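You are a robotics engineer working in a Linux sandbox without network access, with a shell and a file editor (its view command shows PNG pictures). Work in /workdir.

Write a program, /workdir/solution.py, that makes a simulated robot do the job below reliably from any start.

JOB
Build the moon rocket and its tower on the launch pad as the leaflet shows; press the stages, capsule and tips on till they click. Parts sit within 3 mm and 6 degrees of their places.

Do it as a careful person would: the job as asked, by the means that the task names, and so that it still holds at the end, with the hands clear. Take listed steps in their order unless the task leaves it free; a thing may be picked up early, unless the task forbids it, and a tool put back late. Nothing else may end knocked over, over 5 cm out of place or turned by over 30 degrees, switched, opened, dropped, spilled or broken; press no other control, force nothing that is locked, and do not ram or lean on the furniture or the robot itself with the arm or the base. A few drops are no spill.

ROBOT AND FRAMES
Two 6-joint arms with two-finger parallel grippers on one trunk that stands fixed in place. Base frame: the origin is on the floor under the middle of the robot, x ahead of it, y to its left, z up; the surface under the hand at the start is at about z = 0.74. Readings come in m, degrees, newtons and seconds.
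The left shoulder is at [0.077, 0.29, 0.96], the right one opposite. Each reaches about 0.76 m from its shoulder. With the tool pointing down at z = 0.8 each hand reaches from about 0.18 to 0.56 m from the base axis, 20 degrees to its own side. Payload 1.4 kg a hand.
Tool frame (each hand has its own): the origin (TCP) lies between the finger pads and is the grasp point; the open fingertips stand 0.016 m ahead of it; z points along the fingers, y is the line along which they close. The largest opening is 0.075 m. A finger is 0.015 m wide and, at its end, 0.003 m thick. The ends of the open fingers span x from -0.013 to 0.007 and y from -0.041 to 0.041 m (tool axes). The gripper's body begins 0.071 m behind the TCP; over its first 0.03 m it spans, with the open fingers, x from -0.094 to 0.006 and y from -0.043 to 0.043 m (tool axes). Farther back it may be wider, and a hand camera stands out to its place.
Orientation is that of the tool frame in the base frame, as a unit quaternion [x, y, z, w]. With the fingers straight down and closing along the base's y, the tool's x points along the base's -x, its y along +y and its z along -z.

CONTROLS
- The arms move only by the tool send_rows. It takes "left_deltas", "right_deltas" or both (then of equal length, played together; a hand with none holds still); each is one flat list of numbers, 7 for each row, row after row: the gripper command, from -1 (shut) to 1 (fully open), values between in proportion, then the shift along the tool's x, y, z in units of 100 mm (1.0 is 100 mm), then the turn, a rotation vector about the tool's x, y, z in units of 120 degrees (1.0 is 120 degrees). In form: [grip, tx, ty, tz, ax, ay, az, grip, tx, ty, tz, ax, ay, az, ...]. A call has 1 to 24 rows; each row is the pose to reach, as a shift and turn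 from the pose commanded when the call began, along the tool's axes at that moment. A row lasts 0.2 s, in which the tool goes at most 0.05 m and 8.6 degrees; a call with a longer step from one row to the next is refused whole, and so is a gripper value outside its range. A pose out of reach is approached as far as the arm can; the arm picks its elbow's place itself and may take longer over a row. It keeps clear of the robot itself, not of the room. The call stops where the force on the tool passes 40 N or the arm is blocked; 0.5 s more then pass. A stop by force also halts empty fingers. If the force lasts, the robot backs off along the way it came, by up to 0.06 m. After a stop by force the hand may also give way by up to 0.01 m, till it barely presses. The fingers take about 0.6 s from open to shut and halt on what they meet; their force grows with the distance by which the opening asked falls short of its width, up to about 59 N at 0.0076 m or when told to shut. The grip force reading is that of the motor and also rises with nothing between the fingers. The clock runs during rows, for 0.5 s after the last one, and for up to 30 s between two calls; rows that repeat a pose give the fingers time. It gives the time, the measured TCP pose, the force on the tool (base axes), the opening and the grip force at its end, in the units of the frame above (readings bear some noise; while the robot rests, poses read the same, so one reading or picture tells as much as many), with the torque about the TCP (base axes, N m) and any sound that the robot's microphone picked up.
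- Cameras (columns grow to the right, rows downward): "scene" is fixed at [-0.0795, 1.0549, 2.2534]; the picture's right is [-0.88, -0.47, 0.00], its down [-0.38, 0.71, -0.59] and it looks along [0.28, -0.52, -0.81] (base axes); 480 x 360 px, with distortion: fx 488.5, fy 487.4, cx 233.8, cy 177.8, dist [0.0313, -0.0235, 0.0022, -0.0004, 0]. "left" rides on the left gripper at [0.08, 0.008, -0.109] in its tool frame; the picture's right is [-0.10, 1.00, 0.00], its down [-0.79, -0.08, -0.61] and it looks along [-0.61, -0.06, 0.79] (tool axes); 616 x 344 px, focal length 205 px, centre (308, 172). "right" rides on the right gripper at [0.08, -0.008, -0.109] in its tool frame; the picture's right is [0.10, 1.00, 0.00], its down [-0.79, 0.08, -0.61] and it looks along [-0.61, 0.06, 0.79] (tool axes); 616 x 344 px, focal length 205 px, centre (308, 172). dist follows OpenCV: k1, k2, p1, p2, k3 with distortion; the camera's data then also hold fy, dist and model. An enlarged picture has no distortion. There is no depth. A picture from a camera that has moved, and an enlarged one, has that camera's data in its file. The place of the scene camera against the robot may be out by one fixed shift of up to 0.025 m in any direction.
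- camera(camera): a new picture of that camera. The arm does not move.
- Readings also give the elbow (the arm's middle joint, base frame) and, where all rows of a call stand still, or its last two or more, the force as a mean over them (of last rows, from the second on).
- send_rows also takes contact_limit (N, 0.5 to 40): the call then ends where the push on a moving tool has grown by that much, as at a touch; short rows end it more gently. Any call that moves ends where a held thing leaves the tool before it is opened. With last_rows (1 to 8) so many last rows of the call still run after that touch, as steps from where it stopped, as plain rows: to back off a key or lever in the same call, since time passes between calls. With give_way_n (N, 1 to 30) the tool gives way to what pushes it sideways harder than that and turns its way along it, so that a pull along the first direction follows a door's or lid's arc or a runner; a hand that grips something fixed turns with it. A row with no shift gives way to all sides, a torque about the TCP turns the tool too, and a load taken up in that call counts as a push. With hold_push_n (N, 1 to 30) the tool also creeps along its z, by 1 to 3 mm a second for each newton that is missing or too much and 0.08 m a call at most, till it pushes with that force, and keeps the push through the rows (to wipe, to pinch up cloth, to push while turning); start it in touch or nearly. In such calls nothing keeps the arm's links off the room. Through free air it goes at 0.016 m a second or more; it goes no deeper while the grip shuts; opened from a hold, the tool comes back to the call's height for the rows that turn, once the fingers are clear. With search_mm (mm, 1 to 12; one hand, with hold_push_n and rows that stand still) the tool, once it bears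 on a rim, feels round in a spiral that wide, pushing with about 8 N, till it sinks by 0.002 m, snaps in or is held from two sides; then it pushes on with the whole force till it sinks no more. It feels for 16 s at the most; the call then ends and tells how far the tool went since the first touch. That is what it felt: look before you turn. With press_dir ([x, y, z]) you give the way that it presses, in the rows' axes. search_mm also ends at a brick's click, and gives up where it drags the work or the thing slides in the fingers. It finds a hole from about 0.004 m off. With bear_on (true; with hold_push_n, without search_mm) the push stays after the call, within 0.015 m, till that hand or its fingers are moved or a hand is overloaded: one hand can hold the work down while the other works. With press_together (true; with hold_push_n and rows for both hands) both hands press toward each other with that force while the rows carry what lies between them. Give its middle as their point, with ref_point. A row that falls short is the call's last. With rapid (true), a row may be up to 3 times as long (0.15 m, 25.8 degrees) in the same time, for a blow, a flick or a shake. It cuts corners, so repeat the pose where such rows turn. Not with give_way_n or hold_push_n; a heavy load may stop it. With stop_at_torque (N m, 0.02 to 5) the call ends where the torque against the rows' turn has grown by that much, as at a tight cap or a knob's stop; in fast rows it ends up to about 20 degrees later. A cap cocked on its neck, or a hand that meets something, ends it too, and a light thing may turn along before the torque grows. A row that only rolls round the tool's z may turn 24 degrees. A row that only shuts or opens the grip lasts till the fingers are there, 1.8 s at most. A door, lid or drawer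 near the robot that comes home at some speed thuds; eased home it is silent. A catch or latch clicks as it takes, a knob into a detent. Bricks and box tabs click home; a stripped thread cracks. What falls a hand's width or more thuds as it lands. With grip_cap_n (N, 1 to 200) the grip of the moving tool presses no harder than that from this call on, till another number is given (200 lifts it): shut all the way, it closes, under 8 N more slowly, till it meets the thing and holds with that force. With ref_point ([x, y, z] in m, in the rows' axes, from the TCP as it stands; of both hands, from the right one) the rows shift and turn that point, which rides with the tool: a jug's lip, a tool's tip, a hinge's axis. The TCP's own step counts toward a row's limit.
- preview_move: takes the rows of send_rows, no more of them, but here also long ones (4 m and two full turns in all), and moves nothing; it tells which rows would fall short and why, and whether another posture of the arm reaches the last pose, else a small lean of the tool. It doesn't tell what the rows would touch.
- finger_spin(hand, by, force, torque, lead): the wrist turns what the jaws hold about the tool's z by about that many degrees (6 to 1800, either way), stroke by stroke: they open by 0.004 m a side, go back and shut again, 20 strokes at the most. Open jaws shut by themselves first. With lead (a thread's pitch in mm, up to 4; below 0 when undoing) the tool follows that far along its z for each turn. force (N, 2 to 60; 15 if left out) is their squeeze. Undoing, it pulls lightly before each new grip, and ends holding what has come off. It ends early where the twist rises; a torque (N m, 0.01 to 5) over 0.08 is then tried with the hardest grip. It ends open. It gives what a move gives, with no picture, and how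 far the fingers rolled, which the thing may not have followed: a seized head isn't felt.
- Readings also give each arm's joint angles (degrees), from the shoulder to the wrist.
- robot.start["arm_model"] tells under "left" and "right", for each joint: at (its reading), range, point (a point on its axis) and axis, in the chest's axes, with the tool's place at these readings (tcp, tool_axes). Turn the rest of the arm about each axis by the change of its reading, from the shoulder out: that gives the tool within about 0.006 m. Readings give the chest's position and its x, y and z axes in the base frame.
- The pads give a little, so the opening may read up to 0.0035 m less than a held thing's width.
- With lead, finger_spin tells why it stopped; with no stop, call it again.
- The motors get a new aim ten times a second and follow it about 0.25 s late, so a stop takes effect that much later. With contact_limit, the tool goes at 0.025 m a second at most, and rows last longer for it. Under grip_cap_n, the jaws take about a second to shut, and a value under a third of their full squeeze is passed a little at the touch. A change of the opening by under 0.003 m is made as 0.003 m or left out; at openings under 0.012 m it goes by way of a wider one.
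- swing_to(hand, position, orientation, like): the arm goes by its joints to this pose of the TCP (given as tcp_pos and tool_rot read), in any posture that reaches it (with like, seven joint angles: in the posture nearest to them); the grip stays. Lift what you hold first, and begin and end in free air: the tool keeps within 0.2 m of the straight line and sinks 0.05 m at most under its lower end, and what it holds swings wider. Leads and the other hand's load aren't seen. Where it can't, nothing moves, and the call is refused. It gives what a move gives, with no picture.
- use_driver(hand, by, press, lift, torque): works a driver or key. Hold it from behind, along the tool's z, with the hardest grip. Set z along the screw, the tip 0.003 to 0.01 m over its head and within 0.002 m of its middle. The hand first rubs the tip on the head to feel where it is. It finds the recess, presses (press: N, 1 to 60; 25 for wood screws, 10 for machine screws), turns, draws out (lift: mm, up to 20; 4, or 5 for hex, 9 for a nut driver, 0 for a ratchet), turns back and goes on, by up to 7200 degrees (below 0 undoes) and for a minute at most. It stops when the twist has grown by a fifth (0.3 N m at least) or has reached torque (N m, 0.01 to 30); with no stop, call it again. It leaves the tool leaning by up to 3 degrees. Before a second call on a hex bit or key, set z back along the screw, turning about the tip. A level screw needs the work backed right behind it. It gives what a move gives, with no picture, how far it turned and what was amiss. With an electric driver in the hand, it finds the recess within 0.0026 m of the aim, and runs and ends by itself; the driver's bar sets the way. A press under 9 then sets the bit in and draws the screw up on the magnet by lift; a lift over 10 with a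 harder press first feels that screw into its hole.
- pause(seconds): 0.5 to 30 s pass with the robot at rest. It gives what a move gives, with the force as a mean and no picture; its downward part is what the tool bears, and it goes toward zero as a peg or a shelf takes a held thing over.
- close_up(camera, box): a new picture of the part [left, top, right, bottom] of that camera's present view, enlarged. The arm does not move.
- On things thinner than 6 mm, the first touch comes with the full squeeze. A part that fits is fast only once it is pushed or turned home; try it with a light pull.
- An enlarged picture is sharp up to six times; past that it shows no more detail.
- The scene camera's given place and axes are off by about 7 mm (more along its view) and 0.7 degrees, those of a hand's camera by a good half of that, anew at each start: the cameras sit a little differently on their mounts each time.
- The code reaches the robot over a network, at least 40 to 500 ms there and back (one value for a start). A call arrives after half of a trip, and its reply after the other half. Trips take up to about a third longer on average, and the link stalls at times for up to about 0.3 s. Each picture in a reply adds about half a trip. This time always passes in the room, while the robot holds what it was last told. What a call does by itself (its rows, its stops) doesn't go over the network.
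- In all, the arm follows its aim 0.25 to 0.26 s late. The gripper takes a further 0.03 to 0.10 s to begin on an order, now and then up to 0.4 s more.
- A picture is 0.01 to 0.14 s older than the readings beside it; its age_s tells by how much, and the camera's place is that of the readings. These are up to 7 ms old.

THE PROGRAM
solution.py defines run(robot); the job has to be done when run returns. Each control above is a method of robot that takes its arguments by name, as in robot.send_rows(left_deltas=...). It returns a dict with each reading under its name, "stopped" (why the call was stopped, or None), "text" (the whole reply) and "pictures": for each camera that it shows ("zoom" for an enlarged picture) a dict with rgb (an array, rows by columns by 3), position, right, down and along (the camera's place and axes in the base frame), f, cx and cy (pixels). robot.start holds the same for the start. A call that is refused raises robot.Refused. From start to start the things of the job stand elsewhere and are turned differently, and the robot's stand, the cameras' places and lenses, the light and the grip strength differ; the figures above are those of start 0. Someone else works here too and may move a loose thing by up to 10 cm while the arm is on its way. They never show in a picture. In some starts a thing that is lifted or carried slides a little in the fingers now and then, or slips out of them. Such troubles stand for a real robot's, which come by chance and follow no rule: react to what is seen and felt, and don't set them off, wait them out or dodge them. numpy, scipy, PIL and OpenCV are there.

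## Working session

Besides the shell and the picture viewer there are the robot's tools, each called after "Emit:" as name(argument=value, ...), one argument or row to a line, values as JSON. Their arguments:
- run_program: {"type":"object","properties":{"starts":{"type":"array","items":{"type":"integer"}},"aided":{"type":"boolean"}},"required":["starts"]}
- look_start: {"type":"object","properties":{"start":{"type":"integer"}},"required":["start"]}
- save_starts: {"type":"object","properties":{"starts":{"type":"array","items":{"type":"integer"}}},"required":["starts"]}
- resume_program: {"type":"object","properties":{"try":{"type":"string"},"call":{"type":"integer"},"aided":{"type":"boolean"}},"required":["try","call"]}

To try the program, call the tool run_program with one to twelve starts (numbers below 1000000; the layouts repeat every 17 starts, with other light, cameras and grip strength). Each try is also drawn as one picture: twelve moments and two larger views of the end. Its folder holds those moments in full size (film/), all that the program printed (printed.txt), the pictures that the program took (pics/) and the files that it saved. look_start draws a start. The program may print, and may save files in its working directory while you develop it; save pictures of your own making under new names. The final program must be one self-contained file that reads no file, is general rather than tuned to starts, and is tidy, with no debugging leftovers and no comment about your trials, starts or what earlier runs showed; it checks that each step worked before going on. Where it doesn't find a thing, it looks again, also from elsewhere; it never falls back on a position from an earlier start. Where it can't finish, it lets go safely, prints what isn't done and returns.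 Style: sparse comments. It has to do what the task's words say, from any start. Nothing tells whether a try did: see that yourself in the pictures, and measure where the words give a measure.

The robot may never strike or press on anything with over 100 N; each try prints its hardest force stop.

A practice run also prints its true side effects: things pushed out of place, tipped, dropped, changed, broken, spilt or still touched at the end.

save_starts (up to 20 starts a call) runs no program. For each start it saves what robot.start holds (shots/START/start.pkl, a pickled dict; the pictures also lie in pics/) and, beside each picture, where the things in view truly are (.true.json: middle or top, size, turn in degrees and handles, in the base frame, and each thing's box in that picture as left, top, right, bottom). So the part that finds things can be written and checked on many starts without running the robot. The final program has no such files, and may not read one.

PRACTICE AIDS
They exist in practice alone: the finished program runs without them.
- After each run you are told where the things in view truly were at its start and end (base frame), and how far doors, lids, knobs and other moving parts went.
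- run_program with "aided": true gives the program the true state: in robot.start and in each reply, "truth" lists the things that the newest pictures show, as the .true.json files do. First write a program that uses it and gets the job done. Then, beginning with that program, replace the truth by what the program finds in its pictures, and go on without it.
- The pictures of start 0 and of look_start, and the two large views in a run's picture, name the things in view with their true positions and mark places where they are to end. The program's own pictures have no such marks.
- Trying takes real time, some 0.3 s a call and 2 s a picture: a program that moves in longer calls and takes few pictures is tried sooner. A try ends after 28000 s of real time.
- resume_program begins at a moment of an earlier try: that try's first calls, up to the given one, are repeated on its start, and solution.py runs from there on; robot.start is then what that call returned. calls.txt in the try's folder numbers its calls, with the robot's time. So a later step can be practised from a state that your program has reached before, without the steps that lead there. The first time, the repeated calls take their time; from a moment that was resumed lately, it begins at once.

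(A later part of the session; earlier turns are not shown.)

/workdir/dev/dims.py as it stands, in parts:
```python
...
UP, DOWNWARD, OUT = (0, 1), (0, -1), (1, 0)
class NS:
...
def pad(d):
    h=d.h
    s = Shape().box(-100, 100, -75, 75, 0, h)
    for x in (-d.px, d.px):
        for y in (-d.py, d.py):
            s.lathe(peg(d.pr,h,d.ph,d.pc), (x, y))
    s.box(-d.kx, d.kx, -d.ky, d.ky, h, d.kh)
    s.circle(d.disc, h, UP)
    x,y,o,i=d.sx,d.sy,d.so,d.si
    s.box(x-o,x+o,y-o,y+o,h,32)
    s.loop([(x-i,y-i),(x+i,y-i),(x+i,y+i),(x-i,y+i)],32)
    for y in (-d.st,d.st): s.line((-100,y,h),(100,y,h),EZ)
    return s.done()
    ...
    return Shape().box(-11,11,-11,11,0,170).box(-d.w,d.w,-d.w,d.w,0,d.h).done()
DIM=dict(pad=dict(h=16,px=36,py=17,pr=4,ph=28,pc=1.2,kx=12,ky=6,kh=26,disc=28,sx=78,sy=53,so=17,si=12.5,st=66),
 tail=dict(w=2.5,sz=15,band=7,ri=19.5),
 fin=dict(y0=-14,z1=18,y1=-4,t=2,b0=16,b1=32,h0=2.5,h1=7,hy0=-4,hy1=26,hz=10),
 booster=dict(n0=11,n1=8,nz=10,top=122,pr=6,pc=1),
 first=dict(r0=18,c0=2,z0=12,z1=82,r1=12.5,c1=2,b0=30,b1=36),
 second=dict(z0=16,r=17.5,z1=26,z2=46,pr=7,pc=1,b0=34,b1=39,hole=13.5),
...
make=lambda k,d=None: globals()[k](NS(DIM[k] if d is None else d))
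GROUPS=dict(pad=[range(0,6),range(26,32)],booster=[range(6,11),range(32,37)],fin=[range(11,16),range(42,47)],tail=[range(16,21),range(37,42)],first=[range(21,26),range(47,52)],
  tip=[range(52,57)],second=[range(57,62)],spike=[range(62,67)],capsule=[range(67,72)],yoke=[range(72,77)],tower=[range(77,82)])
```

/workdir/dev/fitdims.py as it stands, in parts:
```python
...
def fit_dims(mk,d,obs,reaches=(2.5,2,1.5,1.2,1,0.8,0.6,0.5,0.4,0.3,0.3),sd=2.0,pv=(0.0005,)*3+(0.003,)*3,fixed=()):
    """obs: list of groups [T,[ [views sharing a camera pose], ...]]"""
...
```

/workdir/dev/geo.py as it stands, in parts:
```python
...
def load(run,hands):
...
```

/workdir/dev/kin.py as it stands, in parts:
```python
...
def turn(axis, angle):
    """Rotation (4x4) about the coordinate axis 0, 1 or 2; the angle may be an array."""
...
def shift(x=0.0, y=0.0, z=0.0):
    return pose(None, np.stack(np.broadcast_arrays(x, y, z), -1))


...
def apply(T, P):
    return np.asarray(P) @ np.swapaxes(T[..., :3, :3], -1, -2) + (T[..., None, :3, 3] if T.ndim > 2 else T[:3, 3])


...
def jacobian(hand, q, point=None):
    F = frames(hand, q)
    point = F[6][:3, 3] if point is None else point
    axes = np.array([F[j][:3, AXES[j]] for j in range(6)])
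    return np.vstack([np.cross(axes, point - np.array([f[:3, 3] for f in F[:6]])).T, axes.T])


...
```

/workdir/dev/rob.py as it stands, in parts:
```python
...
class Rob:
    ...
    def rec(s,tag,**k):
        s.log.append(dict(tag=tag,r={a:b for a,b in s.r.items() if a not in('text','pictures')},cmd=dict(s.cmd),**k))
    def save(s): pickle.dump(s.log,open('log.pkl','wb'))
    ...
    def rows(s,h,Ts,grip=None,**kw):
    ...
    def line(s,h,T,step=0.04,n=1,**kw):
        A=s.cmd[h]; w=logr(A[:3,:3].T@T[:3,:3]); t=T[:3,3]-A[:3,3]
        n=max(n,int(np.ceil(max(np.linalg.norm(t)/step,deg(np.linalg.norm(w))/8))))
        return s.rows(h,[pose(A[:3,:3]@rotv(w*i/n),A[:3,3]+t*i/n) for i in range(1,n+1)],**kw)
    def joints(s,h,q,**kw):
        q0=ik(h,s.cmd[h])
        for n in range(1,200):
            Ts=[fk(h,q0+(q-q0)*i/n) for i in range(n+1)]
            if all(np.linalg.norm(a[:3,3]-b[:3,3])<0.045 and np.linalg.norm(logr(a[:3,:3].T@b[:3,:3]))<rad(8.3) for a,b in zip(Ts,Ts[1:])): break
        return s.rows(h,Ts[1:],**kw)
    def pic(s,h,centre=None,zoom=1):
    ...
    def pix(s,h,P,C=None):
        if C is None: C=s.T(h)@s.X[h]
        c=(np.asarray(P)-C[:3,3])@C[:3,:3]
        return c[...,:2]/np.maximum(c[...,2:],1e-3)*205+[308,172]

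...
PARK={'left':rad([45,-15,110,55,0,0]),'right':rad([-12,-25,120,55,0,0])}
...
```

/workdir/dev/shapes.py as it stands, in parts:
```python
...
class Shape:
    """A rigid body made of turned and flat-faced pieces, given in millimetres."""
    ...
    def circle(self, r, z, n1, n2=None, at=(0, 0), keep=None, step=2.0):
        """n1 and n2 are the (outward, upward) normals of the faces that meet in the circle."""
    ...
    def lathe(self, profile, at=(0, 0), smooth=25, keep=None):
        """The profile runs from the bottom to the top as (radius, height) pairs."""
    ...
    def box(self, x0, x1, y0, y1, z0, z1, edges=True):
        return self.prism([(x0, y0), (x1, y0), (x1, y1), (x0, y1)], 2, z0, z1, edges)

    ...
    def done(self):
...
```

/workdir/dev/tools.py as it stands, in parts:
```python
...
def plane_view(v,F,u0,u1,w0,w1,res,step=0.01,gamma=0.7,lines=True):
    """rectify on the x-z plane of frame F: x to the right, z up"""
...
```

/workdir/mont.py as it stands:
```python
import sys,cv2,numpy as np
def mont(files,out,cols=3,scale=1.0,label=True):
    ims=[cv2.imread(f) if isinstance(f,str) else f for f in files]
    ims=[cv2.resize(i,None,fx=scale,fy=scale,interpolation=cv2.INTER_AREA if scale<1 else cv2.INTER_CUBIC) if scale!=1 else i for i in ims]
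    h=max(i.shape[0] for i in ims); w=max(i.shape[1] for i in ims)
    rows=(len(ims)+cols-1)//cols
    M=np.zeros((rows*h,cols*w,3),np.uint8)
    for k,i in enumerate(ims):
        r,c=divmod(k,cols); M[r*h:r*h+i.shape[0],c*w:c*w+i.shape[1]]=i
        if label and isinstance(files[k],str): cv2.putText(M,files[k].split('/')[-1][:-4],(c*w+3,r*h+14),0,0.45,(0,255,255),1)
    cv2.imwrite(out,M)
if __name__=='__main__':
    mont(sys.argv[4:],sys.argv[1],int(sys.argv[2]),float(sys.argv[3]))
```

View /workdir/pics/a.png

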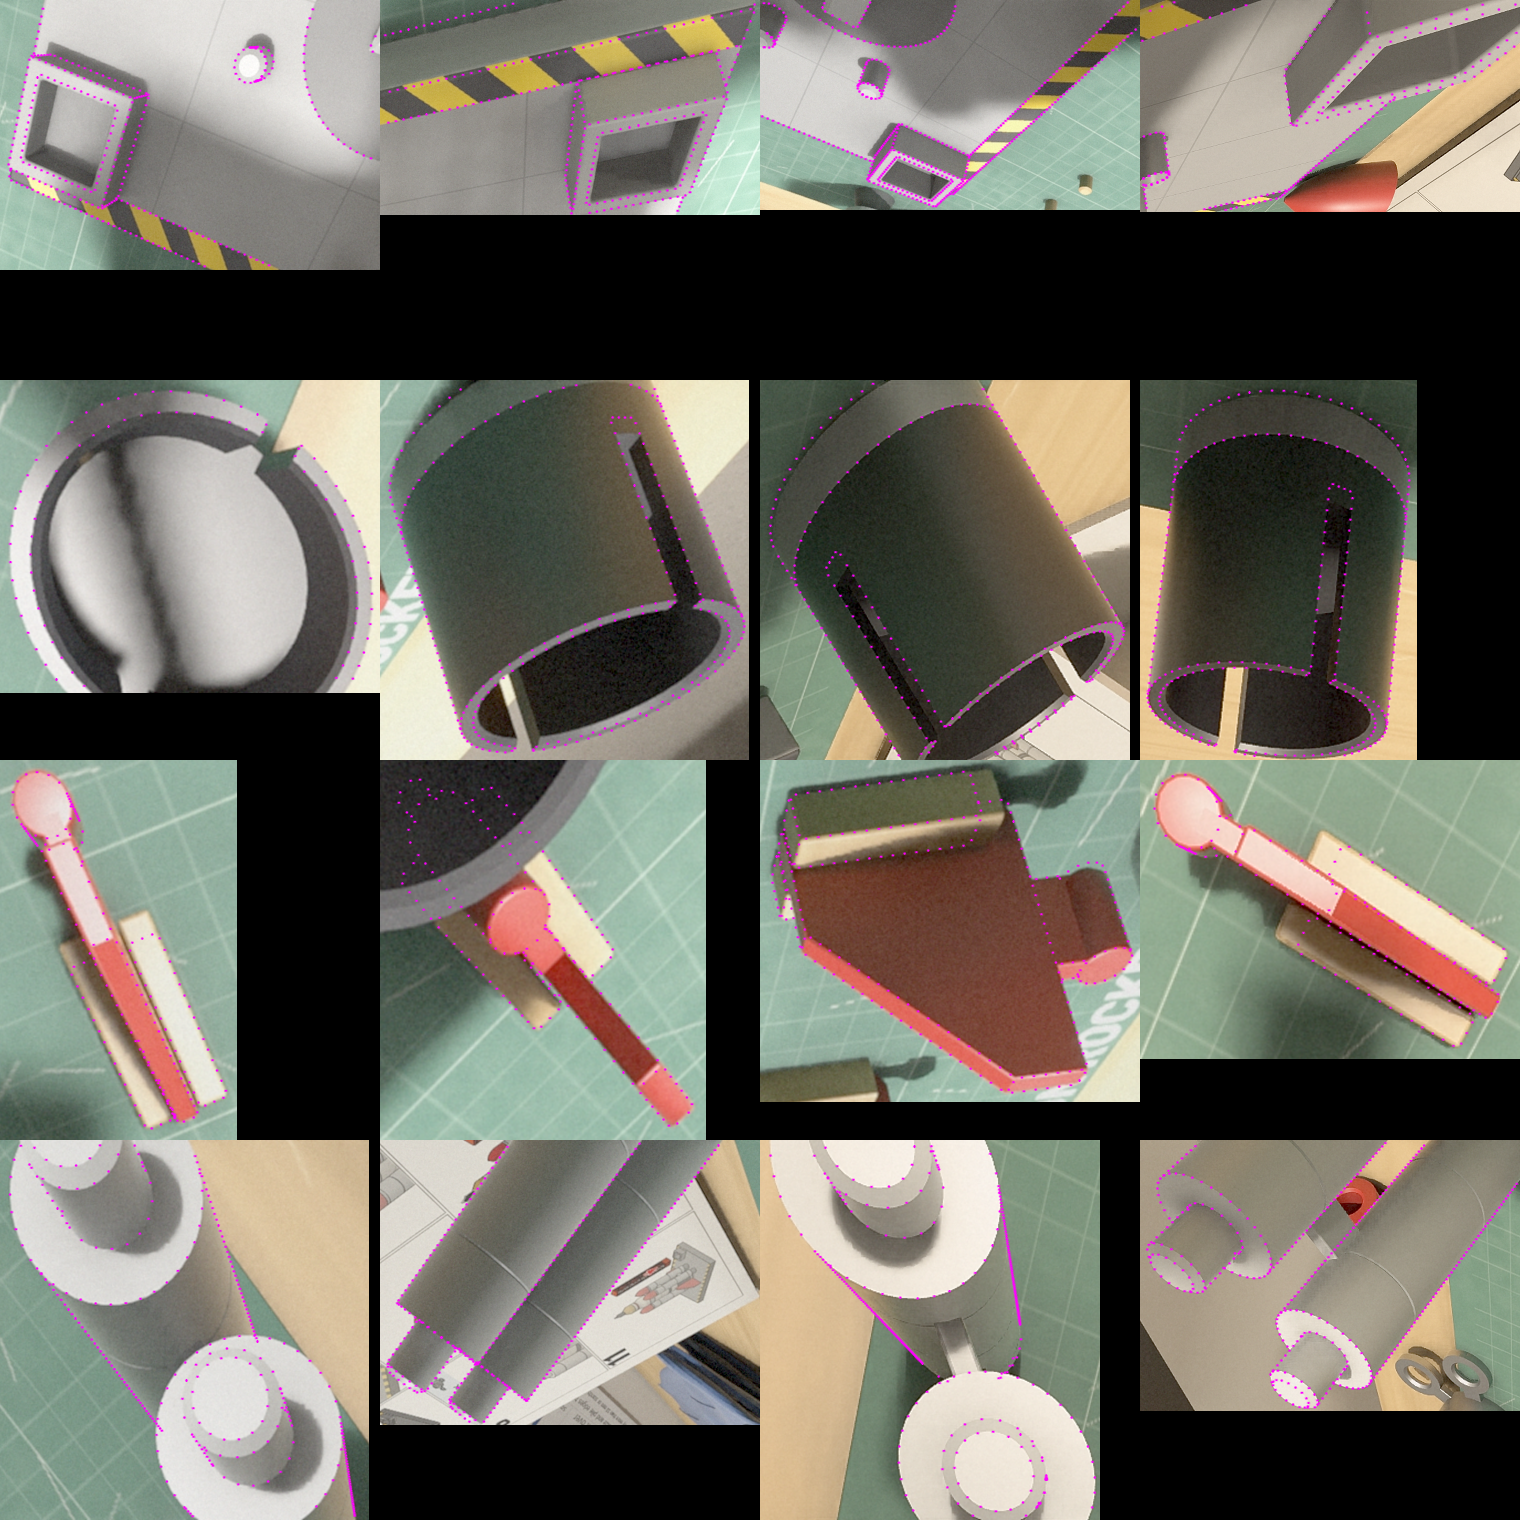

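```bash
cd /workdir/dev; python - <<'E'
import re
s=open('dims.py').read()
s=s.replace("s = Shape().box(-100, 100, -75, 75, 0, h)","s = Shape().box(-d.X, d.X, -d.Y, d.Y, d.b, h)").replace("s.box(x-o,x+o,y-o,y+o,h,32)","s.box(x-o,x+o,y-o,y+o,h,d.sh)").replace("(x-i,y+i)],32)","(x-i,y+i)],d.sh)")
s=s.replace("for x in (-d.px, d.px):\n        for y in (-d.py, d.py):","for x in (-36, 36):\n        for y in (-17, 17):").replace("    h=d.h\n","    h=16\n")
s=s.replace("pad=dict(h=16,px=36,py=17,pr=4,ph=28,pc=1.2,kx=12,ky=6,kh=26,disc=28,sx=78,sy=53,so=17,si=12.5,st=66)","pad=dict(X=100,Y=75,b=0,sh=32,pr=4,ph=28,pc=1.2,kx=11,ky=5,kh=26,disc=28,sx=78,sy=50,so=16,si=12,st=66)")
s=s.replace("sz=15,band=7,ri=19.5","sz=18,band=8,ri=19.9").replace("y0=-14,z1=18,y1=-4,t=2,b0=16,b1=32,h0=2.5,h1=7,hy0=-4,hy1=26,hz=10","y0=-13,z1=22,y1=-1.6,t=2,b0=19,b1=35,h0=2.7,h1=8.6,hy0=-8,hy1=26,hz=9.4").replace("n0=11,n1=8,nz=10,top=122,pr=6,pc=1","n0=11,n1=7,nz=14,top=122,pr=6,pc=1.5")
open('dims.py','w').write(s)
E
python fitdims.py pad tail fin first second;  cp ../pics/a.png ../pics/b.png; python fitdims.py capsule spike tip yoke tower
```

```text
pad: X=99.35(0.07) Y=74.65(0.06) b=0.58(0.10) sh=29.58(0.04) pr=3.95(0.02) ph=27.43(0.04) pc=-0.04(0.02) kx=11.02(0.04) ky=5.08(0.03) kh=26.48(0.06) disc=28.09(0.02) sx=77.90(0.06) sy=50.06(0.05) so=15.84(0.03) si=11.38(0.04) st=65.94(0.05) | hit 0.66
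   z0 [np.float64(765.0), np.float64(765.1)] [np.float64(0.0), np.float64(0.1)]
tail: w=2.25(0.04) sz=17.81(0.15) band=7.92(0.07) ri=19.90(0.04) | hit 0.69
   z0 [np.float64(771.9), np.float64(772.1)] [np.float64(0.1), np.float64(0.1)]
fin: y0=-13.12(0.08) z1=23.01(0.19) y1=-1.60(0.15) t=1.97(0.03) b0=18.26(0.17) b1=35.18(0.11) h0=2.88(0.07) h1=8.66(0.05) hy0=-7.77(0.12) hy1=26.02(0.10) hz=10.27(0.09) | hit 0.57
   z0 [np.float64(775.2), np.float64(775.2)] [np.float64(0.2), np.float64(0.2)]
first: r0=18.84(0.08) c0=1.65(0.10) z0=10.12(0.11) z1=83.89(0.10) r1=12.06(0.06) c1=2.14(0.10) b0=30.48(0.12) b1=37.02(0.12) | hit 0.72
   z0 [np.float64(769.9), np.float64(768.2)] [np.float64(90.0), np.float64(81.2)]
second: z0=14.32(0.44) r=17.52(0.05) z1=26.10(0.46) z2=46.04(0.11) pr=8.04(0.07) pc=1.04(0.10) b0=34.12(0.12) b1=37.85(0.12) hole=13.21(0.10) | hit 0.81
   z0 [np.float64(767.9)] [np.float64(97.6)]
capsule: z0=10.91(0.09) r=7.50(0.05) z1=26.99(0.08) pr=3.47(0.04) pc=0.98(0.06) | hit 0.80
   z0 [np.float64(764.8)] [np.float64(0.1)]
spike: r0=7.50(0.04) z0=16.01(0.11) r1=3.05(0.19) z1=20.40(0.22) r2=1.21(0.13) | hit 0.52
   z0 [np.float64(755.4)] [np.float64(90.1)]
tip: r1=12.41(0.17) r2=12.31(0.13) r3=10.67(0.14) r4=7.55(0.17) r5=1.23(0.29) hole=7.00(2.00) | hit 0.68
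   z0 [np.float64(751.2)] [np.float64(100.4)]
yoke: r=22.11(0.05) ri=13.86(0.07) z0=3.72(0.10) z1=7.99(0.09) si=7.64(0.07) | hit 0.44
   z0 [np.float64(754.5)] [np.float64(0.1)]
tower: w=15.96(0.13) h=13.28(0.34) | hit 0.67
   z0 [np.float64(832.7)] [np.float64(0.1)]
```

View /workdir/pics/b.png

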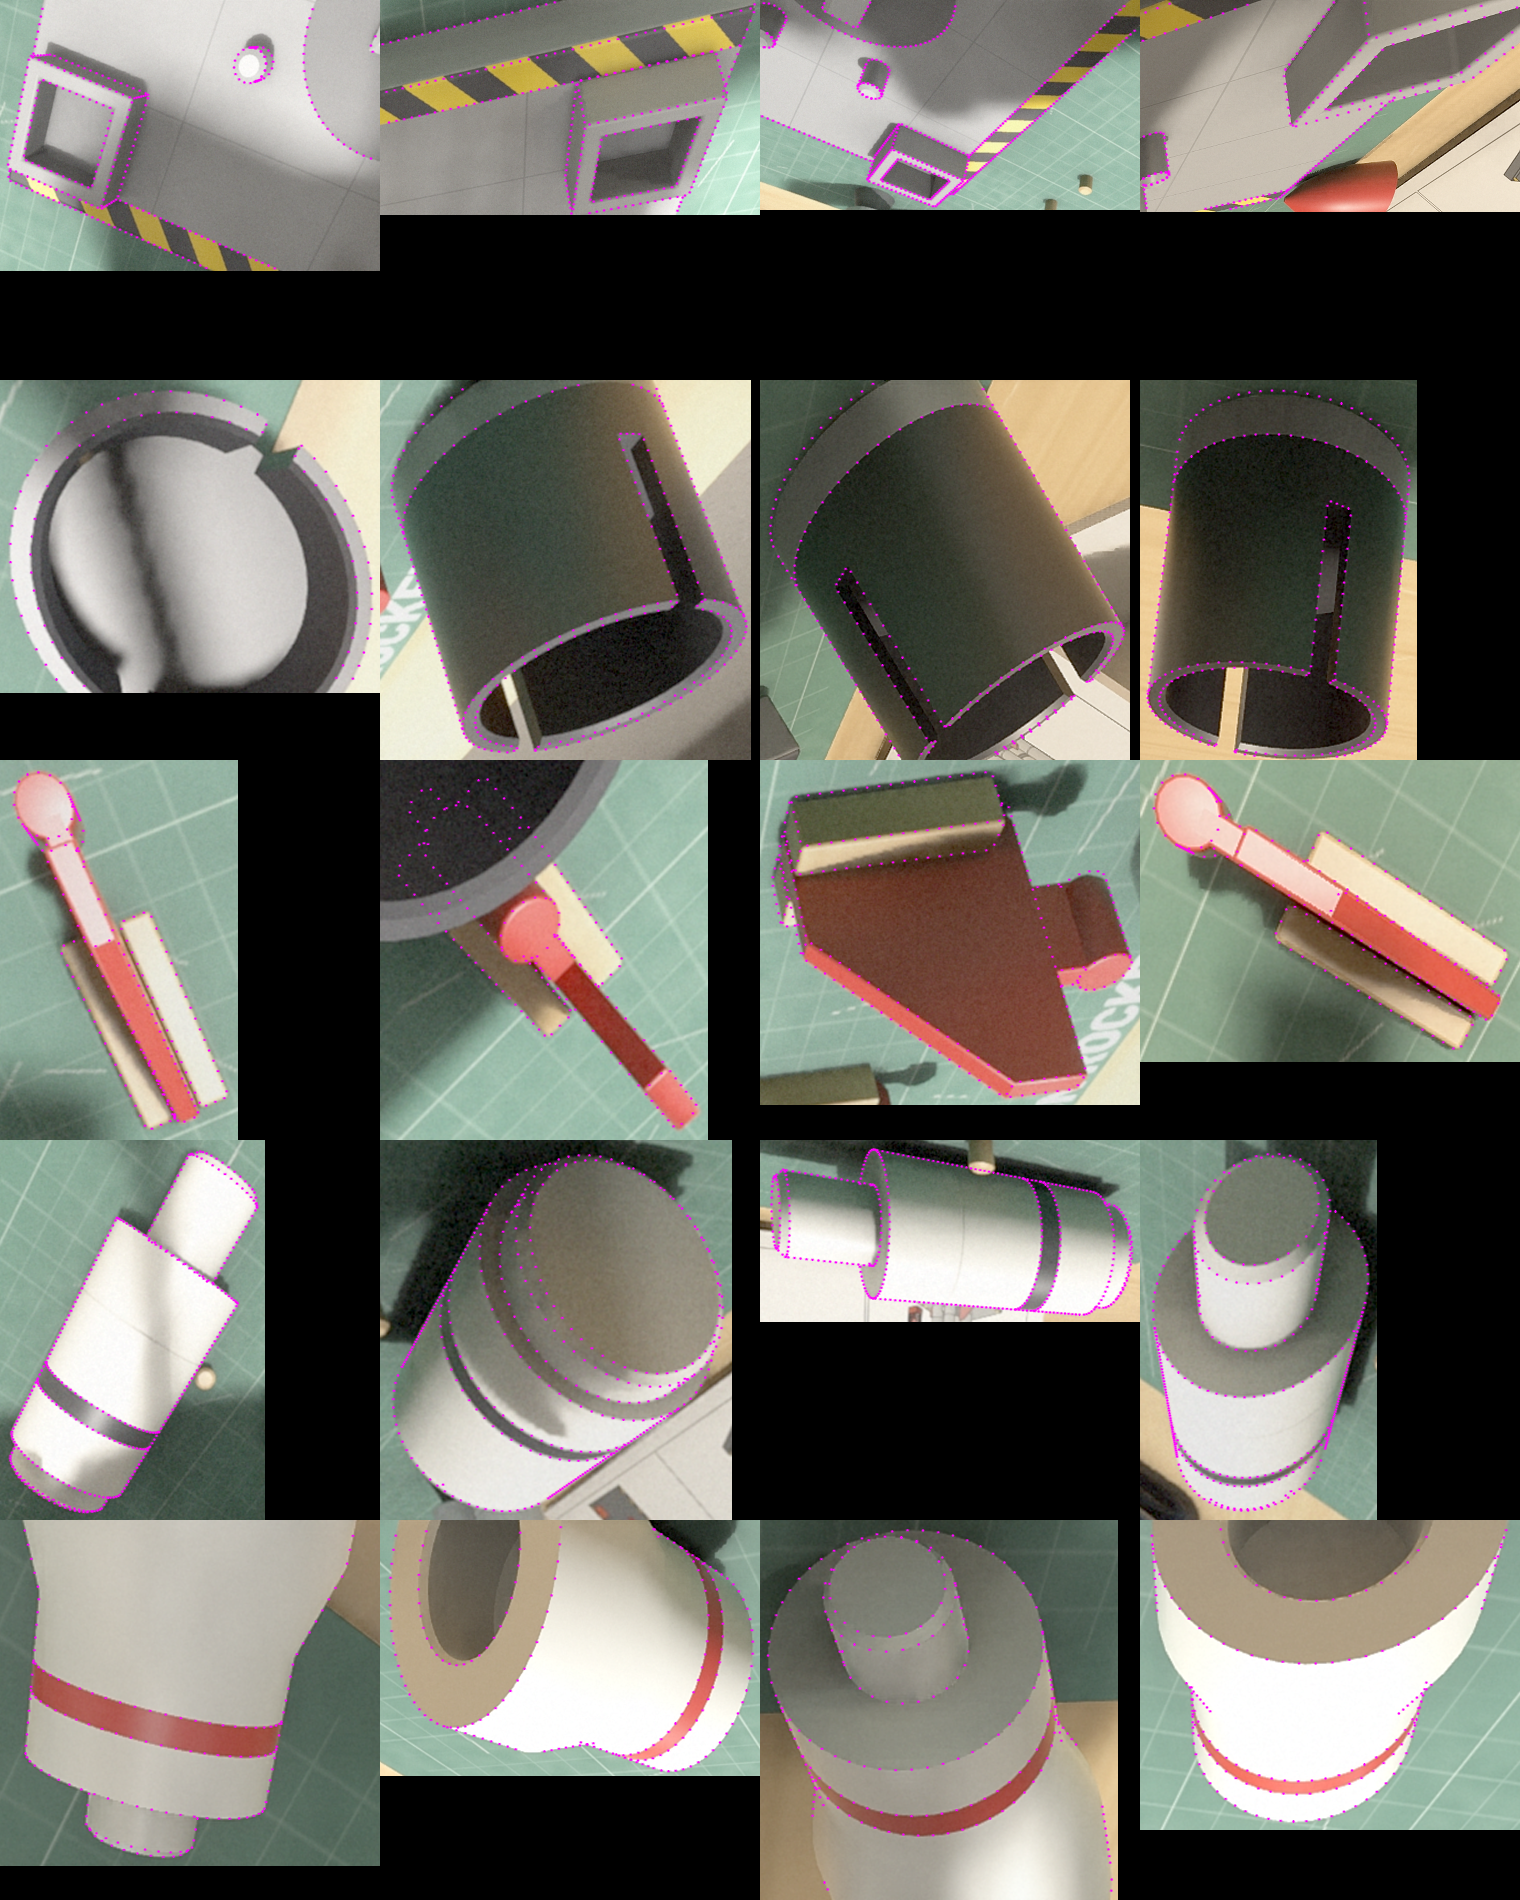

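View /workdir/pics/a.png

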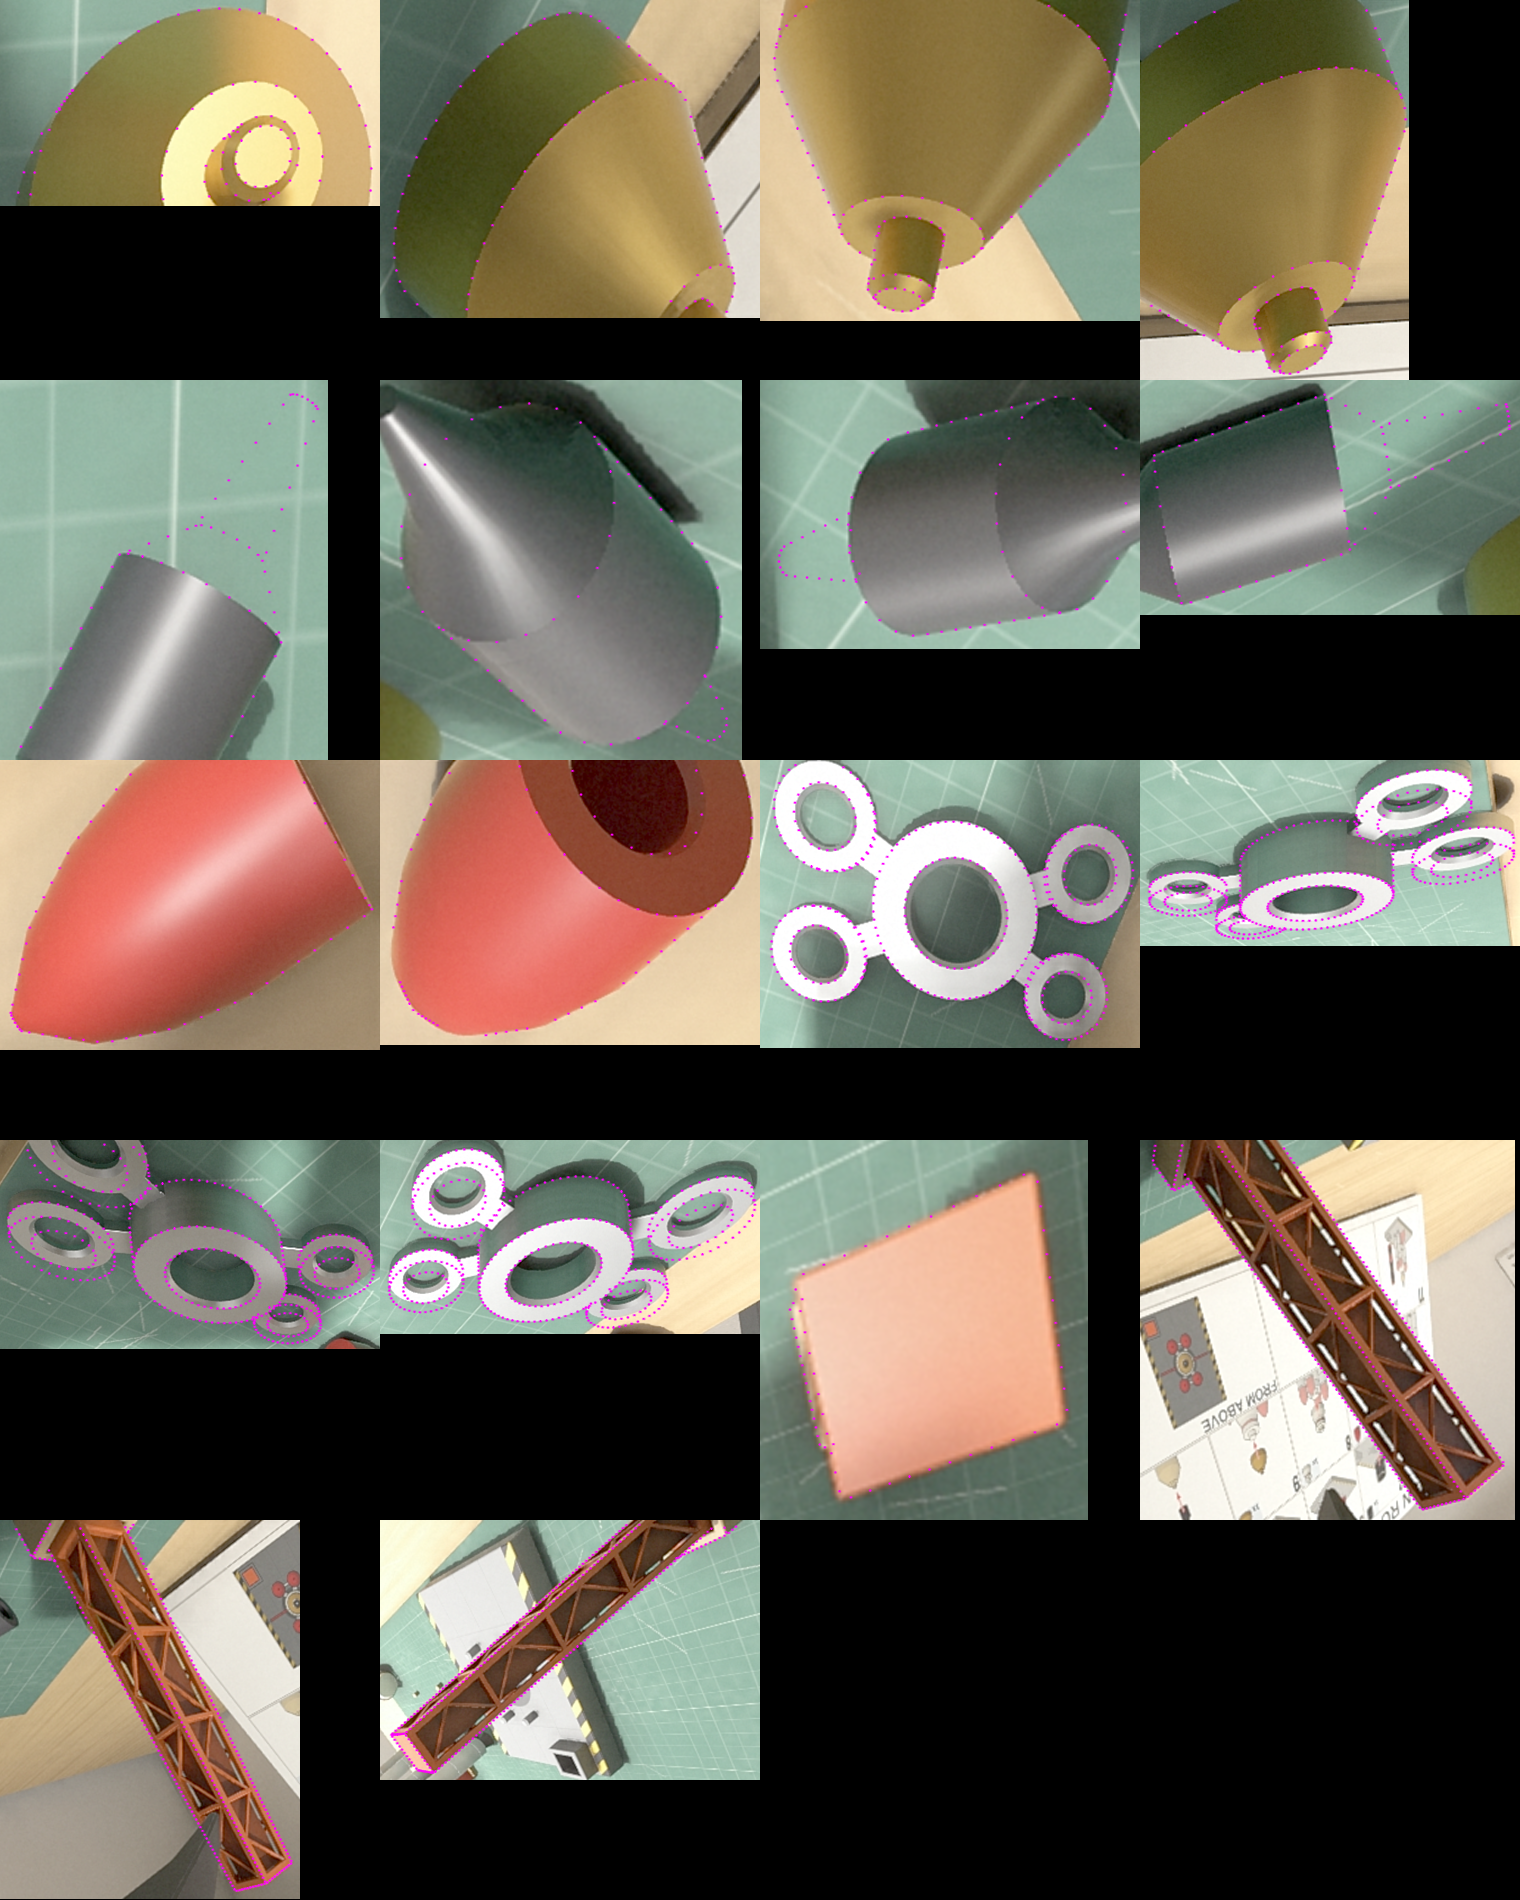

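```bash
cd /workdir/dev; python - <<'E'
from fitdims import *
D=pickle.load(open('geo.pkl','rb')); P=pickle.load(open('poses.pkl','rb'))
P['spike',62]=P['spike',62]@shift(z=0.016)@turn(0,np.pi)
DIM['spike'].update(z0=16,z1=21); DIM['yoke'].update(z0=0,z1=4)
for kind in('spike','yoke'):
    obs=[[P[kind,g[0]],[D[k]['v'][1:] for k in g if D[k]['ok']]] for g in GROUPS[kind]]
    fit_dims(lambda d:make(kind,d),DIM[kind],obs)
# tip with free knots
def tipf(d): d=NS(d); return Shape().lathe([(12.5,0),(12.5,d.z1),(d.r2,d.z2),(d.r3,d.z3),(d.r4,d.z4),(d.r5,35)]).circle(d.hole,0,DOWNWARD).done()
obs=[[P['tip',52],[D[k]['v'][1:] for k in range(52,57)]]]
fit_dims(tipf,dict(z1=10,r2=11.9,z2=16.3,r3=10.2,z3=22.5,r4=7,z4=28.8,r5=1.2,hole=7),obs,pv=(0.001,)*3+(0.005,)*3)
ims=[]
T=P['booster',32]
for k in (27,31,34):
    v=D[k]['v'][1]; ims.append(plane_view(v,T@turn(2,np.pi/2),-0.04,0.04,-0.005,0.145,0.0003,lines=False))
T=P['tip',52]
v=D[52]['v'][1]; e=apply(inv(T),v.T[:3,3]); ims.append(plane_view(v,T@turn(2,np.arctan2(e[1],e[0])+np.pi/2),-0.015,0.015,-0.002,0.038,0.0001,0.005))
v=D[26]['v'][1]; ims.append(np.ascontiguousarray((255*(v.rgb[160:,130:560,::-1]/255.)**0.5).astype(np.uint8)))
mont(ims,'../pics/a.png',5)
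L=pickle.load(open('../runs/009_start9/log.pkl','rb')); x=L[0]
print({k:v for k,v in x['r'].items() if 'right' in k}); print({k:v for k,v in x['pics'][0].items() if k!='rgb'})
E
```

```text
r0=7.51(0.04) z0=16.02(0.11) r1=4.02(0.26) z1=21.09(0.55) r2=0.93(0.07) | hit 0.79
r=22.02(0.04) ri=13.79(0.07) z0=0.04(0.10) z1=3.96(0.07) si=7.73(0.04) | hit 0.73
z1=10.61(1.63) r2=12.25(0.21) z2=14.33(1.08) r3=10.69(0.22) z3=21.26(0.57) r4=6.93(0.25) z4=29.11(0.37) r5=1.18(0.07) hole=7.25(0.09) | hit 0.76
{'right_tcp_pos': [0.3428, -0.2003, 0.8121], 'right_tool_rot': [0.924, -0.364, 0.096, -0.062], 'right_contact_force': [1.5, 1.6, -0.6], 'right_ft_torque': [0.01, 0.0, -0.03], 'right_width': 0.075, 'right_gripper_force': 0.1, 'right_joint angles': [29.7, 7.7, 0.0, 142.0, 17.9, 94.1, -107.7], 'right_elbow': [0.108, -0.273, 1.2222], "right joints allow a turn about the tool's z of": [240.0, 0.0]}
{'position': array([ 0.38, -0.25,  0.93]), 'right': array([-0.59, -0.79, -0.17]), 'down': array([-0.75,  0.46,  0.48]), 'along': array([-0.3 ,  0.41, -0.86]), 'f': 368.8, 'cx': 440.2, 'cy': 309.5, 'age_s': 0.117}
```

View /workdir/pics/a.png

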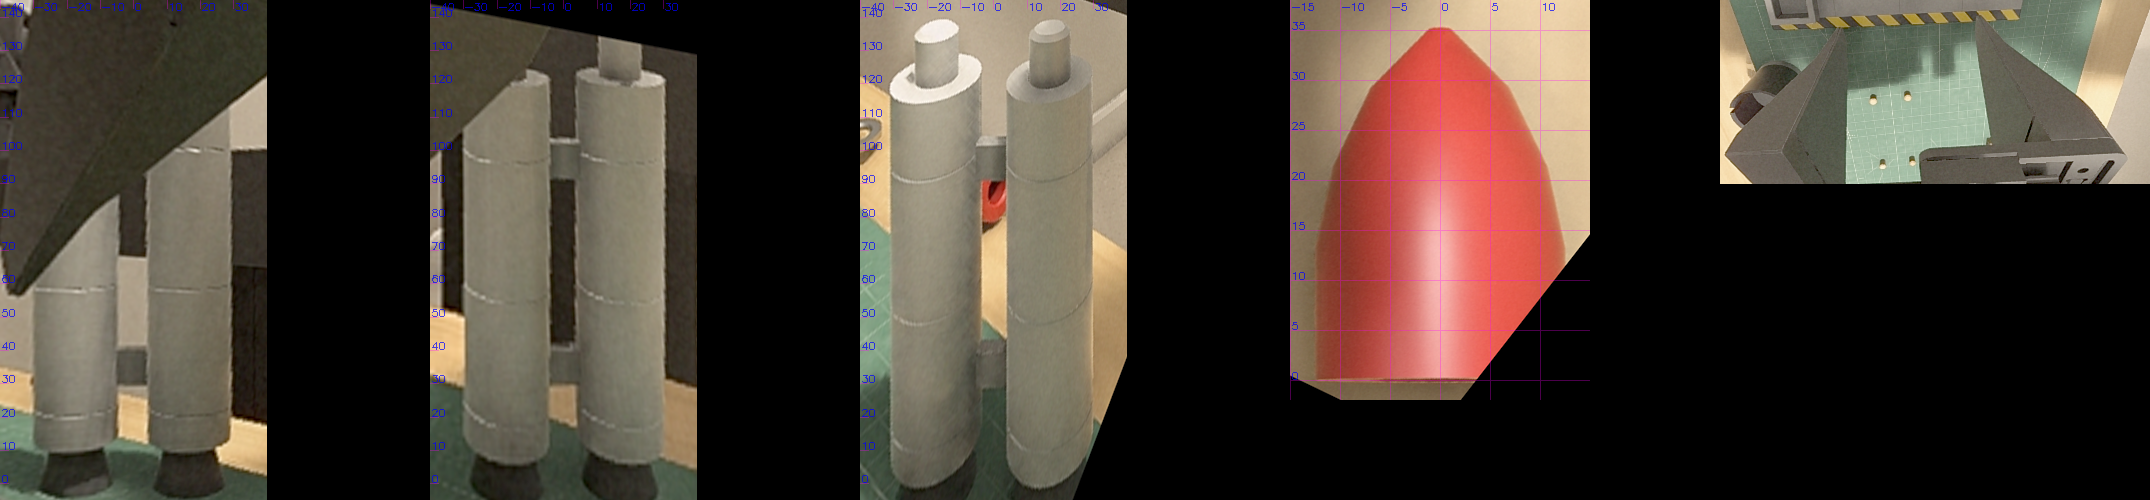

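```bash
cd /workdir; cat > solution.py <<'E'
import sys
sys.path.insert(0,'/workdir/dev')
from rob import *
def run(robot):
    R=Rob(robot)
    R.joints('right',PARK['right'])
    R.joints('left',PARK['left'])
    for h in BASE:
        for g in (1,0.0,-1):
            R.rows(h,[R.cmd[h]]*4,grip=g)
            w=R.r[h+'_width']
            pics=[R.pic(h,[308,230],1.6)]+[R.pic(h,R.pix(h,apply(R.T(h),[0,s*w/2,0.0])),4) for s in (-1,1)]
            R.rec('fing',h=h,pics=pics)
        R.rows(h,[R.cmd[h]]*4,grip=1)
    h='left'
    for q0 in (rad([-15,25,75,35,0,0]),rad([-15,-5,115,45,20,60])):
        R.joints(h,q0); R.rec('s',k=-1)
        amp=rad([0.08,0.2,0.12,0.14,0.12,0.12]); q=q0.copy()
        for k,(n,sg) in enumerate(((13,1),(16,-1),(14,1))):
            for i in range(n):
                q=q+amp*sg; R.rows(h,[fk(h,q)]); R.rec('s',k=k)
            R.r=robot.pause(seconds=1); R.rec('p'); R.r=robot.pause(seconds=4); R.rec('p')
    R.save()
E
```

```text
(no output)
```

Emit:
run_program(
  starts=[1,4,9],
)

```text
start 1: the program ran to its end; ended at 140 s after 128 calls; force stops 0; side effects: none; picture: runs/010_start1/film.png
truly, at the start (base frame, m): launch pad middle [0.422, 0.15, 0.764], turned -90.0 degrees; tail unit middle [0.308, 0.283, 0.772], turned -93.0 degrees; tail fin middle [0.322, 0.41, 0.775], turned -90.0 degrees; short booster pair middle [0.399, 0.34, 0.816], turned 21.0 degrees; tail fin middle [0.322, 0.485, 0.775], turned -90.0 degrees; short booster pair middle [0.494, 0.415, 0.816], turned -11.0 degrees; booster yoke middle [0.275, 0.059, 0.755], turned 142.0 degrees; launch tower middle [0.512, -0.025, 0.833], turned -90.0 degrees; first stage middle [0.404, 0.459, 0.77], turned -170.0 degrees; red booster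 tip middle [0.535, 0.029, 0.759], turned -7.0 degrees; red booster tip middle [0.462, -0.108, 0.759], turned 142.0 degrees; red booster tip middle [0.528, 0.127, 0.759], turned -120.0 degrees; red booster tip middle [0.275, -0.105, 0.759], turned 153.0 degrees; second stage middle [0.511, -0.233, 0.768], turned -35.0 degrees; crew capsule middle [0.262, 0.166, 0.765], turned -108.0 degrees; nose spike middle [0.324, -0.085, 0.755], turned -27.0 degrees
truly, at the end (base frame, m): launch pad middle [0.422, 0.15, 0.764], turned -90.0 degrees; tail unit middle [0.308, 0.283, 0.772], turned -93.0 degrees; tail fin middle [0.322, 0.41, 0.775], turned -90.0 degrees; short booster pair middle [0.399, 0.34, 0.816], turned 21.0 degrees; tail fin middle [0.322, 0.485, 0.775], turned -90.0 degrees; short booster pair middle [0.494, 0.415, 0.816], turned -11.0 degrees; booster yoke middle [0.275, 0.059, 0.755], turned 142.0 degrees; launch tower middle [0.512, -0.025, 0.833], turned -90.0 degrees; first stage middle [0.404, 0.459, 0.77], turned -170.0 degrees; red booster tip middle [0.535, 0.029, 0.759], turned -7.0 degrees; red booster tip middle [0.462, -0.108, 0.759], turned 142.0 degrees; red booster tip middle [0.528, 0.127, 0.759], turned -120.0 degrees; red booster tip middle [0.275, -0.105, 0.759], turned 153.0 degrees; second stage middle [0.511, -0.233, 0.768], turned -35.0 degrees; crew capsule middle [0.262, 0.166, 0.765], turned -108.0 degrees; nose spike middle [0.324, -0.085, 0.755], turned -27.0 degrees

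start 4: the program ran to its end; ended at 159 s after 128 calls; force stops 0; side effects: none; picture: runs/010_start4/film.png
truly, at the start (base frame, m): launch pad middle [0.412, 0.013, 0.764], turned -12.0 degrees; tail unit middle [0.594, 0.13, 0.772], turned 108.0 degrees; tail fin middle [0.376, 0.251, 0.775], turned -90.0 degrees; short booster pair middle [0.321, 0.2, 0.816], turned 174.0 degrees; tail fin middle [0.376, 0.326, 0.775], turned -90.0 degrees; short booster pair middle [0.596, 0.272, 0.816], turned 177.0 degrees; booster yoke middle [0.315, -0.165, 0.755], turned 128.0 degrees; launch tower middle [0.569, -0.183, 0.833], turned -90.0 degrees; first stage middle [0.472, 0.342, 0.77], turned 157.0 degrees; red booster tip middle [0.455, -0.224, 0.759], turned -50.0 degrees; red booster tip middle [0.421, -0.406, 0.759], turned -43.0 degrees; red booster tip middle [0.621, -0.295, 0.759], turned 38.0 degrees; red booster tip middle [0.356, -0.399, 0.759], turned 172.0 degrees; second stage middle [0.586, 0.01, 0.768], turned -66.0 degrees; crew capsule middle [0.293, -0.407, 0.761], turned 125.0 degrees; nose spike middle [0.322, -0.355, 0.755], turned 169.0 degrees
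truly, at the end (base frame, m): launch pad middle [0.412, 0.013, 0.764], turned -12.0 degrees; tail unit middle [0.594, 0.13, 0.772], turned 108.0 degrees; tail fin middle [0.376, 0.251, 0.775], turned -90.0 degrees; short booster pair middle [0.321, 0.2, 0.816], turned 174.0 degrees; tail fin middle [0.376, 0.326, 0.775], turned -90.0 degrees; short booster pair middle [0.596, 0.272, 0.816], turned 177.0 degrees; booster yoke middle [0.315, -0.165, 0.755], turned 128.0 degrees; launch tower middle [0.569, -0.183, 0.833], turned -90.0 degrees; first stage middle [0.472, 0.342, 0.77], turned 157.0 degrees; red booster tip middle [0.455, -0.224, 0.759], turned -50.0 degrees; red booster tip middle [0.421, -0.406, 0.759], turned -43.0 degrees; red booster tip middle [0.621, -0.295, 0.759], turned 38.0 degrees; red booster tip middle [0.356, -0.399, 0.759], turned 172.0 degrees; second stage middle [0.586, 0.01, 0.768], turned -66.0 degrees; crew capsule middle [0.293, -0.407, 0.761], turned 125.0 degrees; nose spike middle [0.322, -0.355, 0.755], turned 169.0 degrees

start 9: the program ran to its end; ended at 175 s after 128 calls; force stops 0; side effects: none; picture: runs/010_start9/film.png
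truly, at the start (base frame, m): launch pad middle [0.499, 0.189, 0.764], turned 175.0 degrees; tail unit middle [0.298, 0.194, 0.772], turned 152.0 degrees; tail fin middle [0.353, 0.437, 0.775], turned -88.0 degrees; short booster pair middle [0.42, 0.348, 0.816], turned 162.0 degrees; tail fin middle [0.351, 0.512, 0.775], turned -88.0 degrees; short booster pair middle [0.406, 0.56, 0.816], turned -11.0 degrees; booster yoke middle [0.345, -0.034, 0.755], turned 14.0 degrees; launch tower middle [0.557, 0.008, 0.833], turned -88.0 degrees; first stage middle [0.538, 0.545, 0.77], turned 176.0 degrees; red booster tip middle [0.265, 0.01, 0.751], turned 81.0 degrees; red booster tip middle [0.381, -0.258, 0.751], turned 150.0 degrees; red booster tip middle [0.432, -0.041, 0.759], turned -35.0 degrees; red booster tip middle [0.33, 0.107, 0.759], turned 145.0 degrees; second stage middle [0.503, -0.202, 0.768], turned 163.0 degrees; crew capsule middle [0.61, -0.053, 0.765], turned 97.0 degrees; nose spike middle [0.542, -0.069, 0.755], turned -28.0 degrees
truly, at the end (base frame, m): launch pad middle [0.499, 0.189, 0.764], turned 175.0 degrees; tail unit middle [0.298, 0.194, 0.772], turned 152.0 degrees; tail fin middle [0.353, 0.437, 0.775], turned -88.0 degrees; short booster pair middle [0.42, 0.348, 0.816], turned 162.0 degrees; tail fin middle [0.351, 0.512, 0.775], turned -88.0 degrees; short booster pair middle [0.406, 0.56, 0.816], turned -11.0 degrees; booster yoke middle [0.345, -0.034, 0.755], turned 14.0 degrees; launch tower middle [0.557, 0.008, 0.833], turned -88.0 degrees; first stage middle [0.538, 0.545, 0.77], turned 176.0 degrees; red booster tip middle [0.265, 0.01, 0.751], turned 81.0 degrees; red booster tip middle [0.381, -0.258,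 0.751], turned 150.0 degrees; red booster tip middle [0.432, -0.041, 0.759], turned -35.0 degrees; red booster tip middle [0.33, 0.107, 0.759], turned 145.0 degrees; second stage middle [0.503, -0.202, 0.768], turned 163.0 degrees; crew capsule middle [0.61, -0.053, 0.765], turned 97.0 degrees; nose spike middle [0.542, -0.069, 0.755], turned -28.0 degrees
```

```bash
cd /workdir/dev; cat > t3.py <<'E'
from tools import *
from rob import *
try:
    import matplotlib; matplotlib.use('Agg'); import matplotlib.pyplot as plt
except Exception as e: print('no mpl'); plt=None
def joints(r,h):
    T=tcp(r,h); q=ik(h,T); s=SIDE[h]; a=r[h+'_joint angles']
    qr=rad([-s*a[0],a[1],a[3],a[4],s*(90-a[5]),-s*a[6]])
    J=jacobian(h,q); W=np.r_[[1/0.00003]*3,[1/0.0006]*3]
    A=np.vstack([J*W[:,None],np.eye(6)/0.0005]); b=np.r_[np.zeros(6),(qr-q)/0.0005]
    return q+np.linalg.lstsq(A,b,rcond=None)[0],q,qr
W,H=300,200
img=np.full((H*6,W*6,3),255,np.uint8)
for si,s in enumerate((1,4,9)):
    L=[x for x in pickle.load(open(f'../runs/010_start{s}/log.pkl','rb')) if x['tag'] in 'sp']
    Q=np.array([joints(x['r'],'left') for x in L]); C=np.array([ik('left',x['cmd']['left']) for x in L])
    print(deg(Q[:,1]-Q[:,2]).mean(0),deg(Q[:,1]-Q[:,2]).std(0))
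    for p in range(2):
        sl=slice(50*p,50*p+50); q=deg(Q[sl,0]-C[sl][0]); c=deg(C[sl]-C[sl][0])
        for j in range(6):
            o=np.array([j*W,(2*si+p)*H]); f=lambda i,y:tuple((o+[10+i*5.6,140-y*45]).astype(int))
            for y in np.arange(-1,3,0.5): cv2.line(img,f(0,y),f(49,y),(220,220,220),1)
            for i in range(50):
                cv2.circle(img,f(i,c[i,j]),1,(0,0,0),-1); cv2.circle(img,f(i,q[i,j]),2,(0,0,255) if L[50*p+i]['tag']=='s' else (255,0,0),-1)
cv2.imwrite('../pics/a.png',img)
ims=[]
for s in (1,4):
  for x in pickle.load(open(f'../runs/010_start{s}/log.pkl','rb')):
    if x['tag']=='fing' and x['h']==('left' if s==1 else 'right'): ims+=[np.ascontiguousarray((255*(p['rgb'][:,:,::-1]/255.)**0.6).astype(np.uint8)) for p in x['pics']]
mont(ims[:12],'../pics/b.png',3,0.9)
E
python t3.py
```

```text
no mpl
[0.02 0.   0.   0.   0.01 0.02] [0.04 0.05 0.08 0.09 0.06 0.05]
[ 0.01  0.   -0.02  0.01  0.01  0.  ] [0.04 0.06 0.08 0.08 0.07 0.06]
[ 0.02  0.01 -0.    0.01  0.    0.01] [0.04 0.06 0.08 0.08 0.07 0.06]
```

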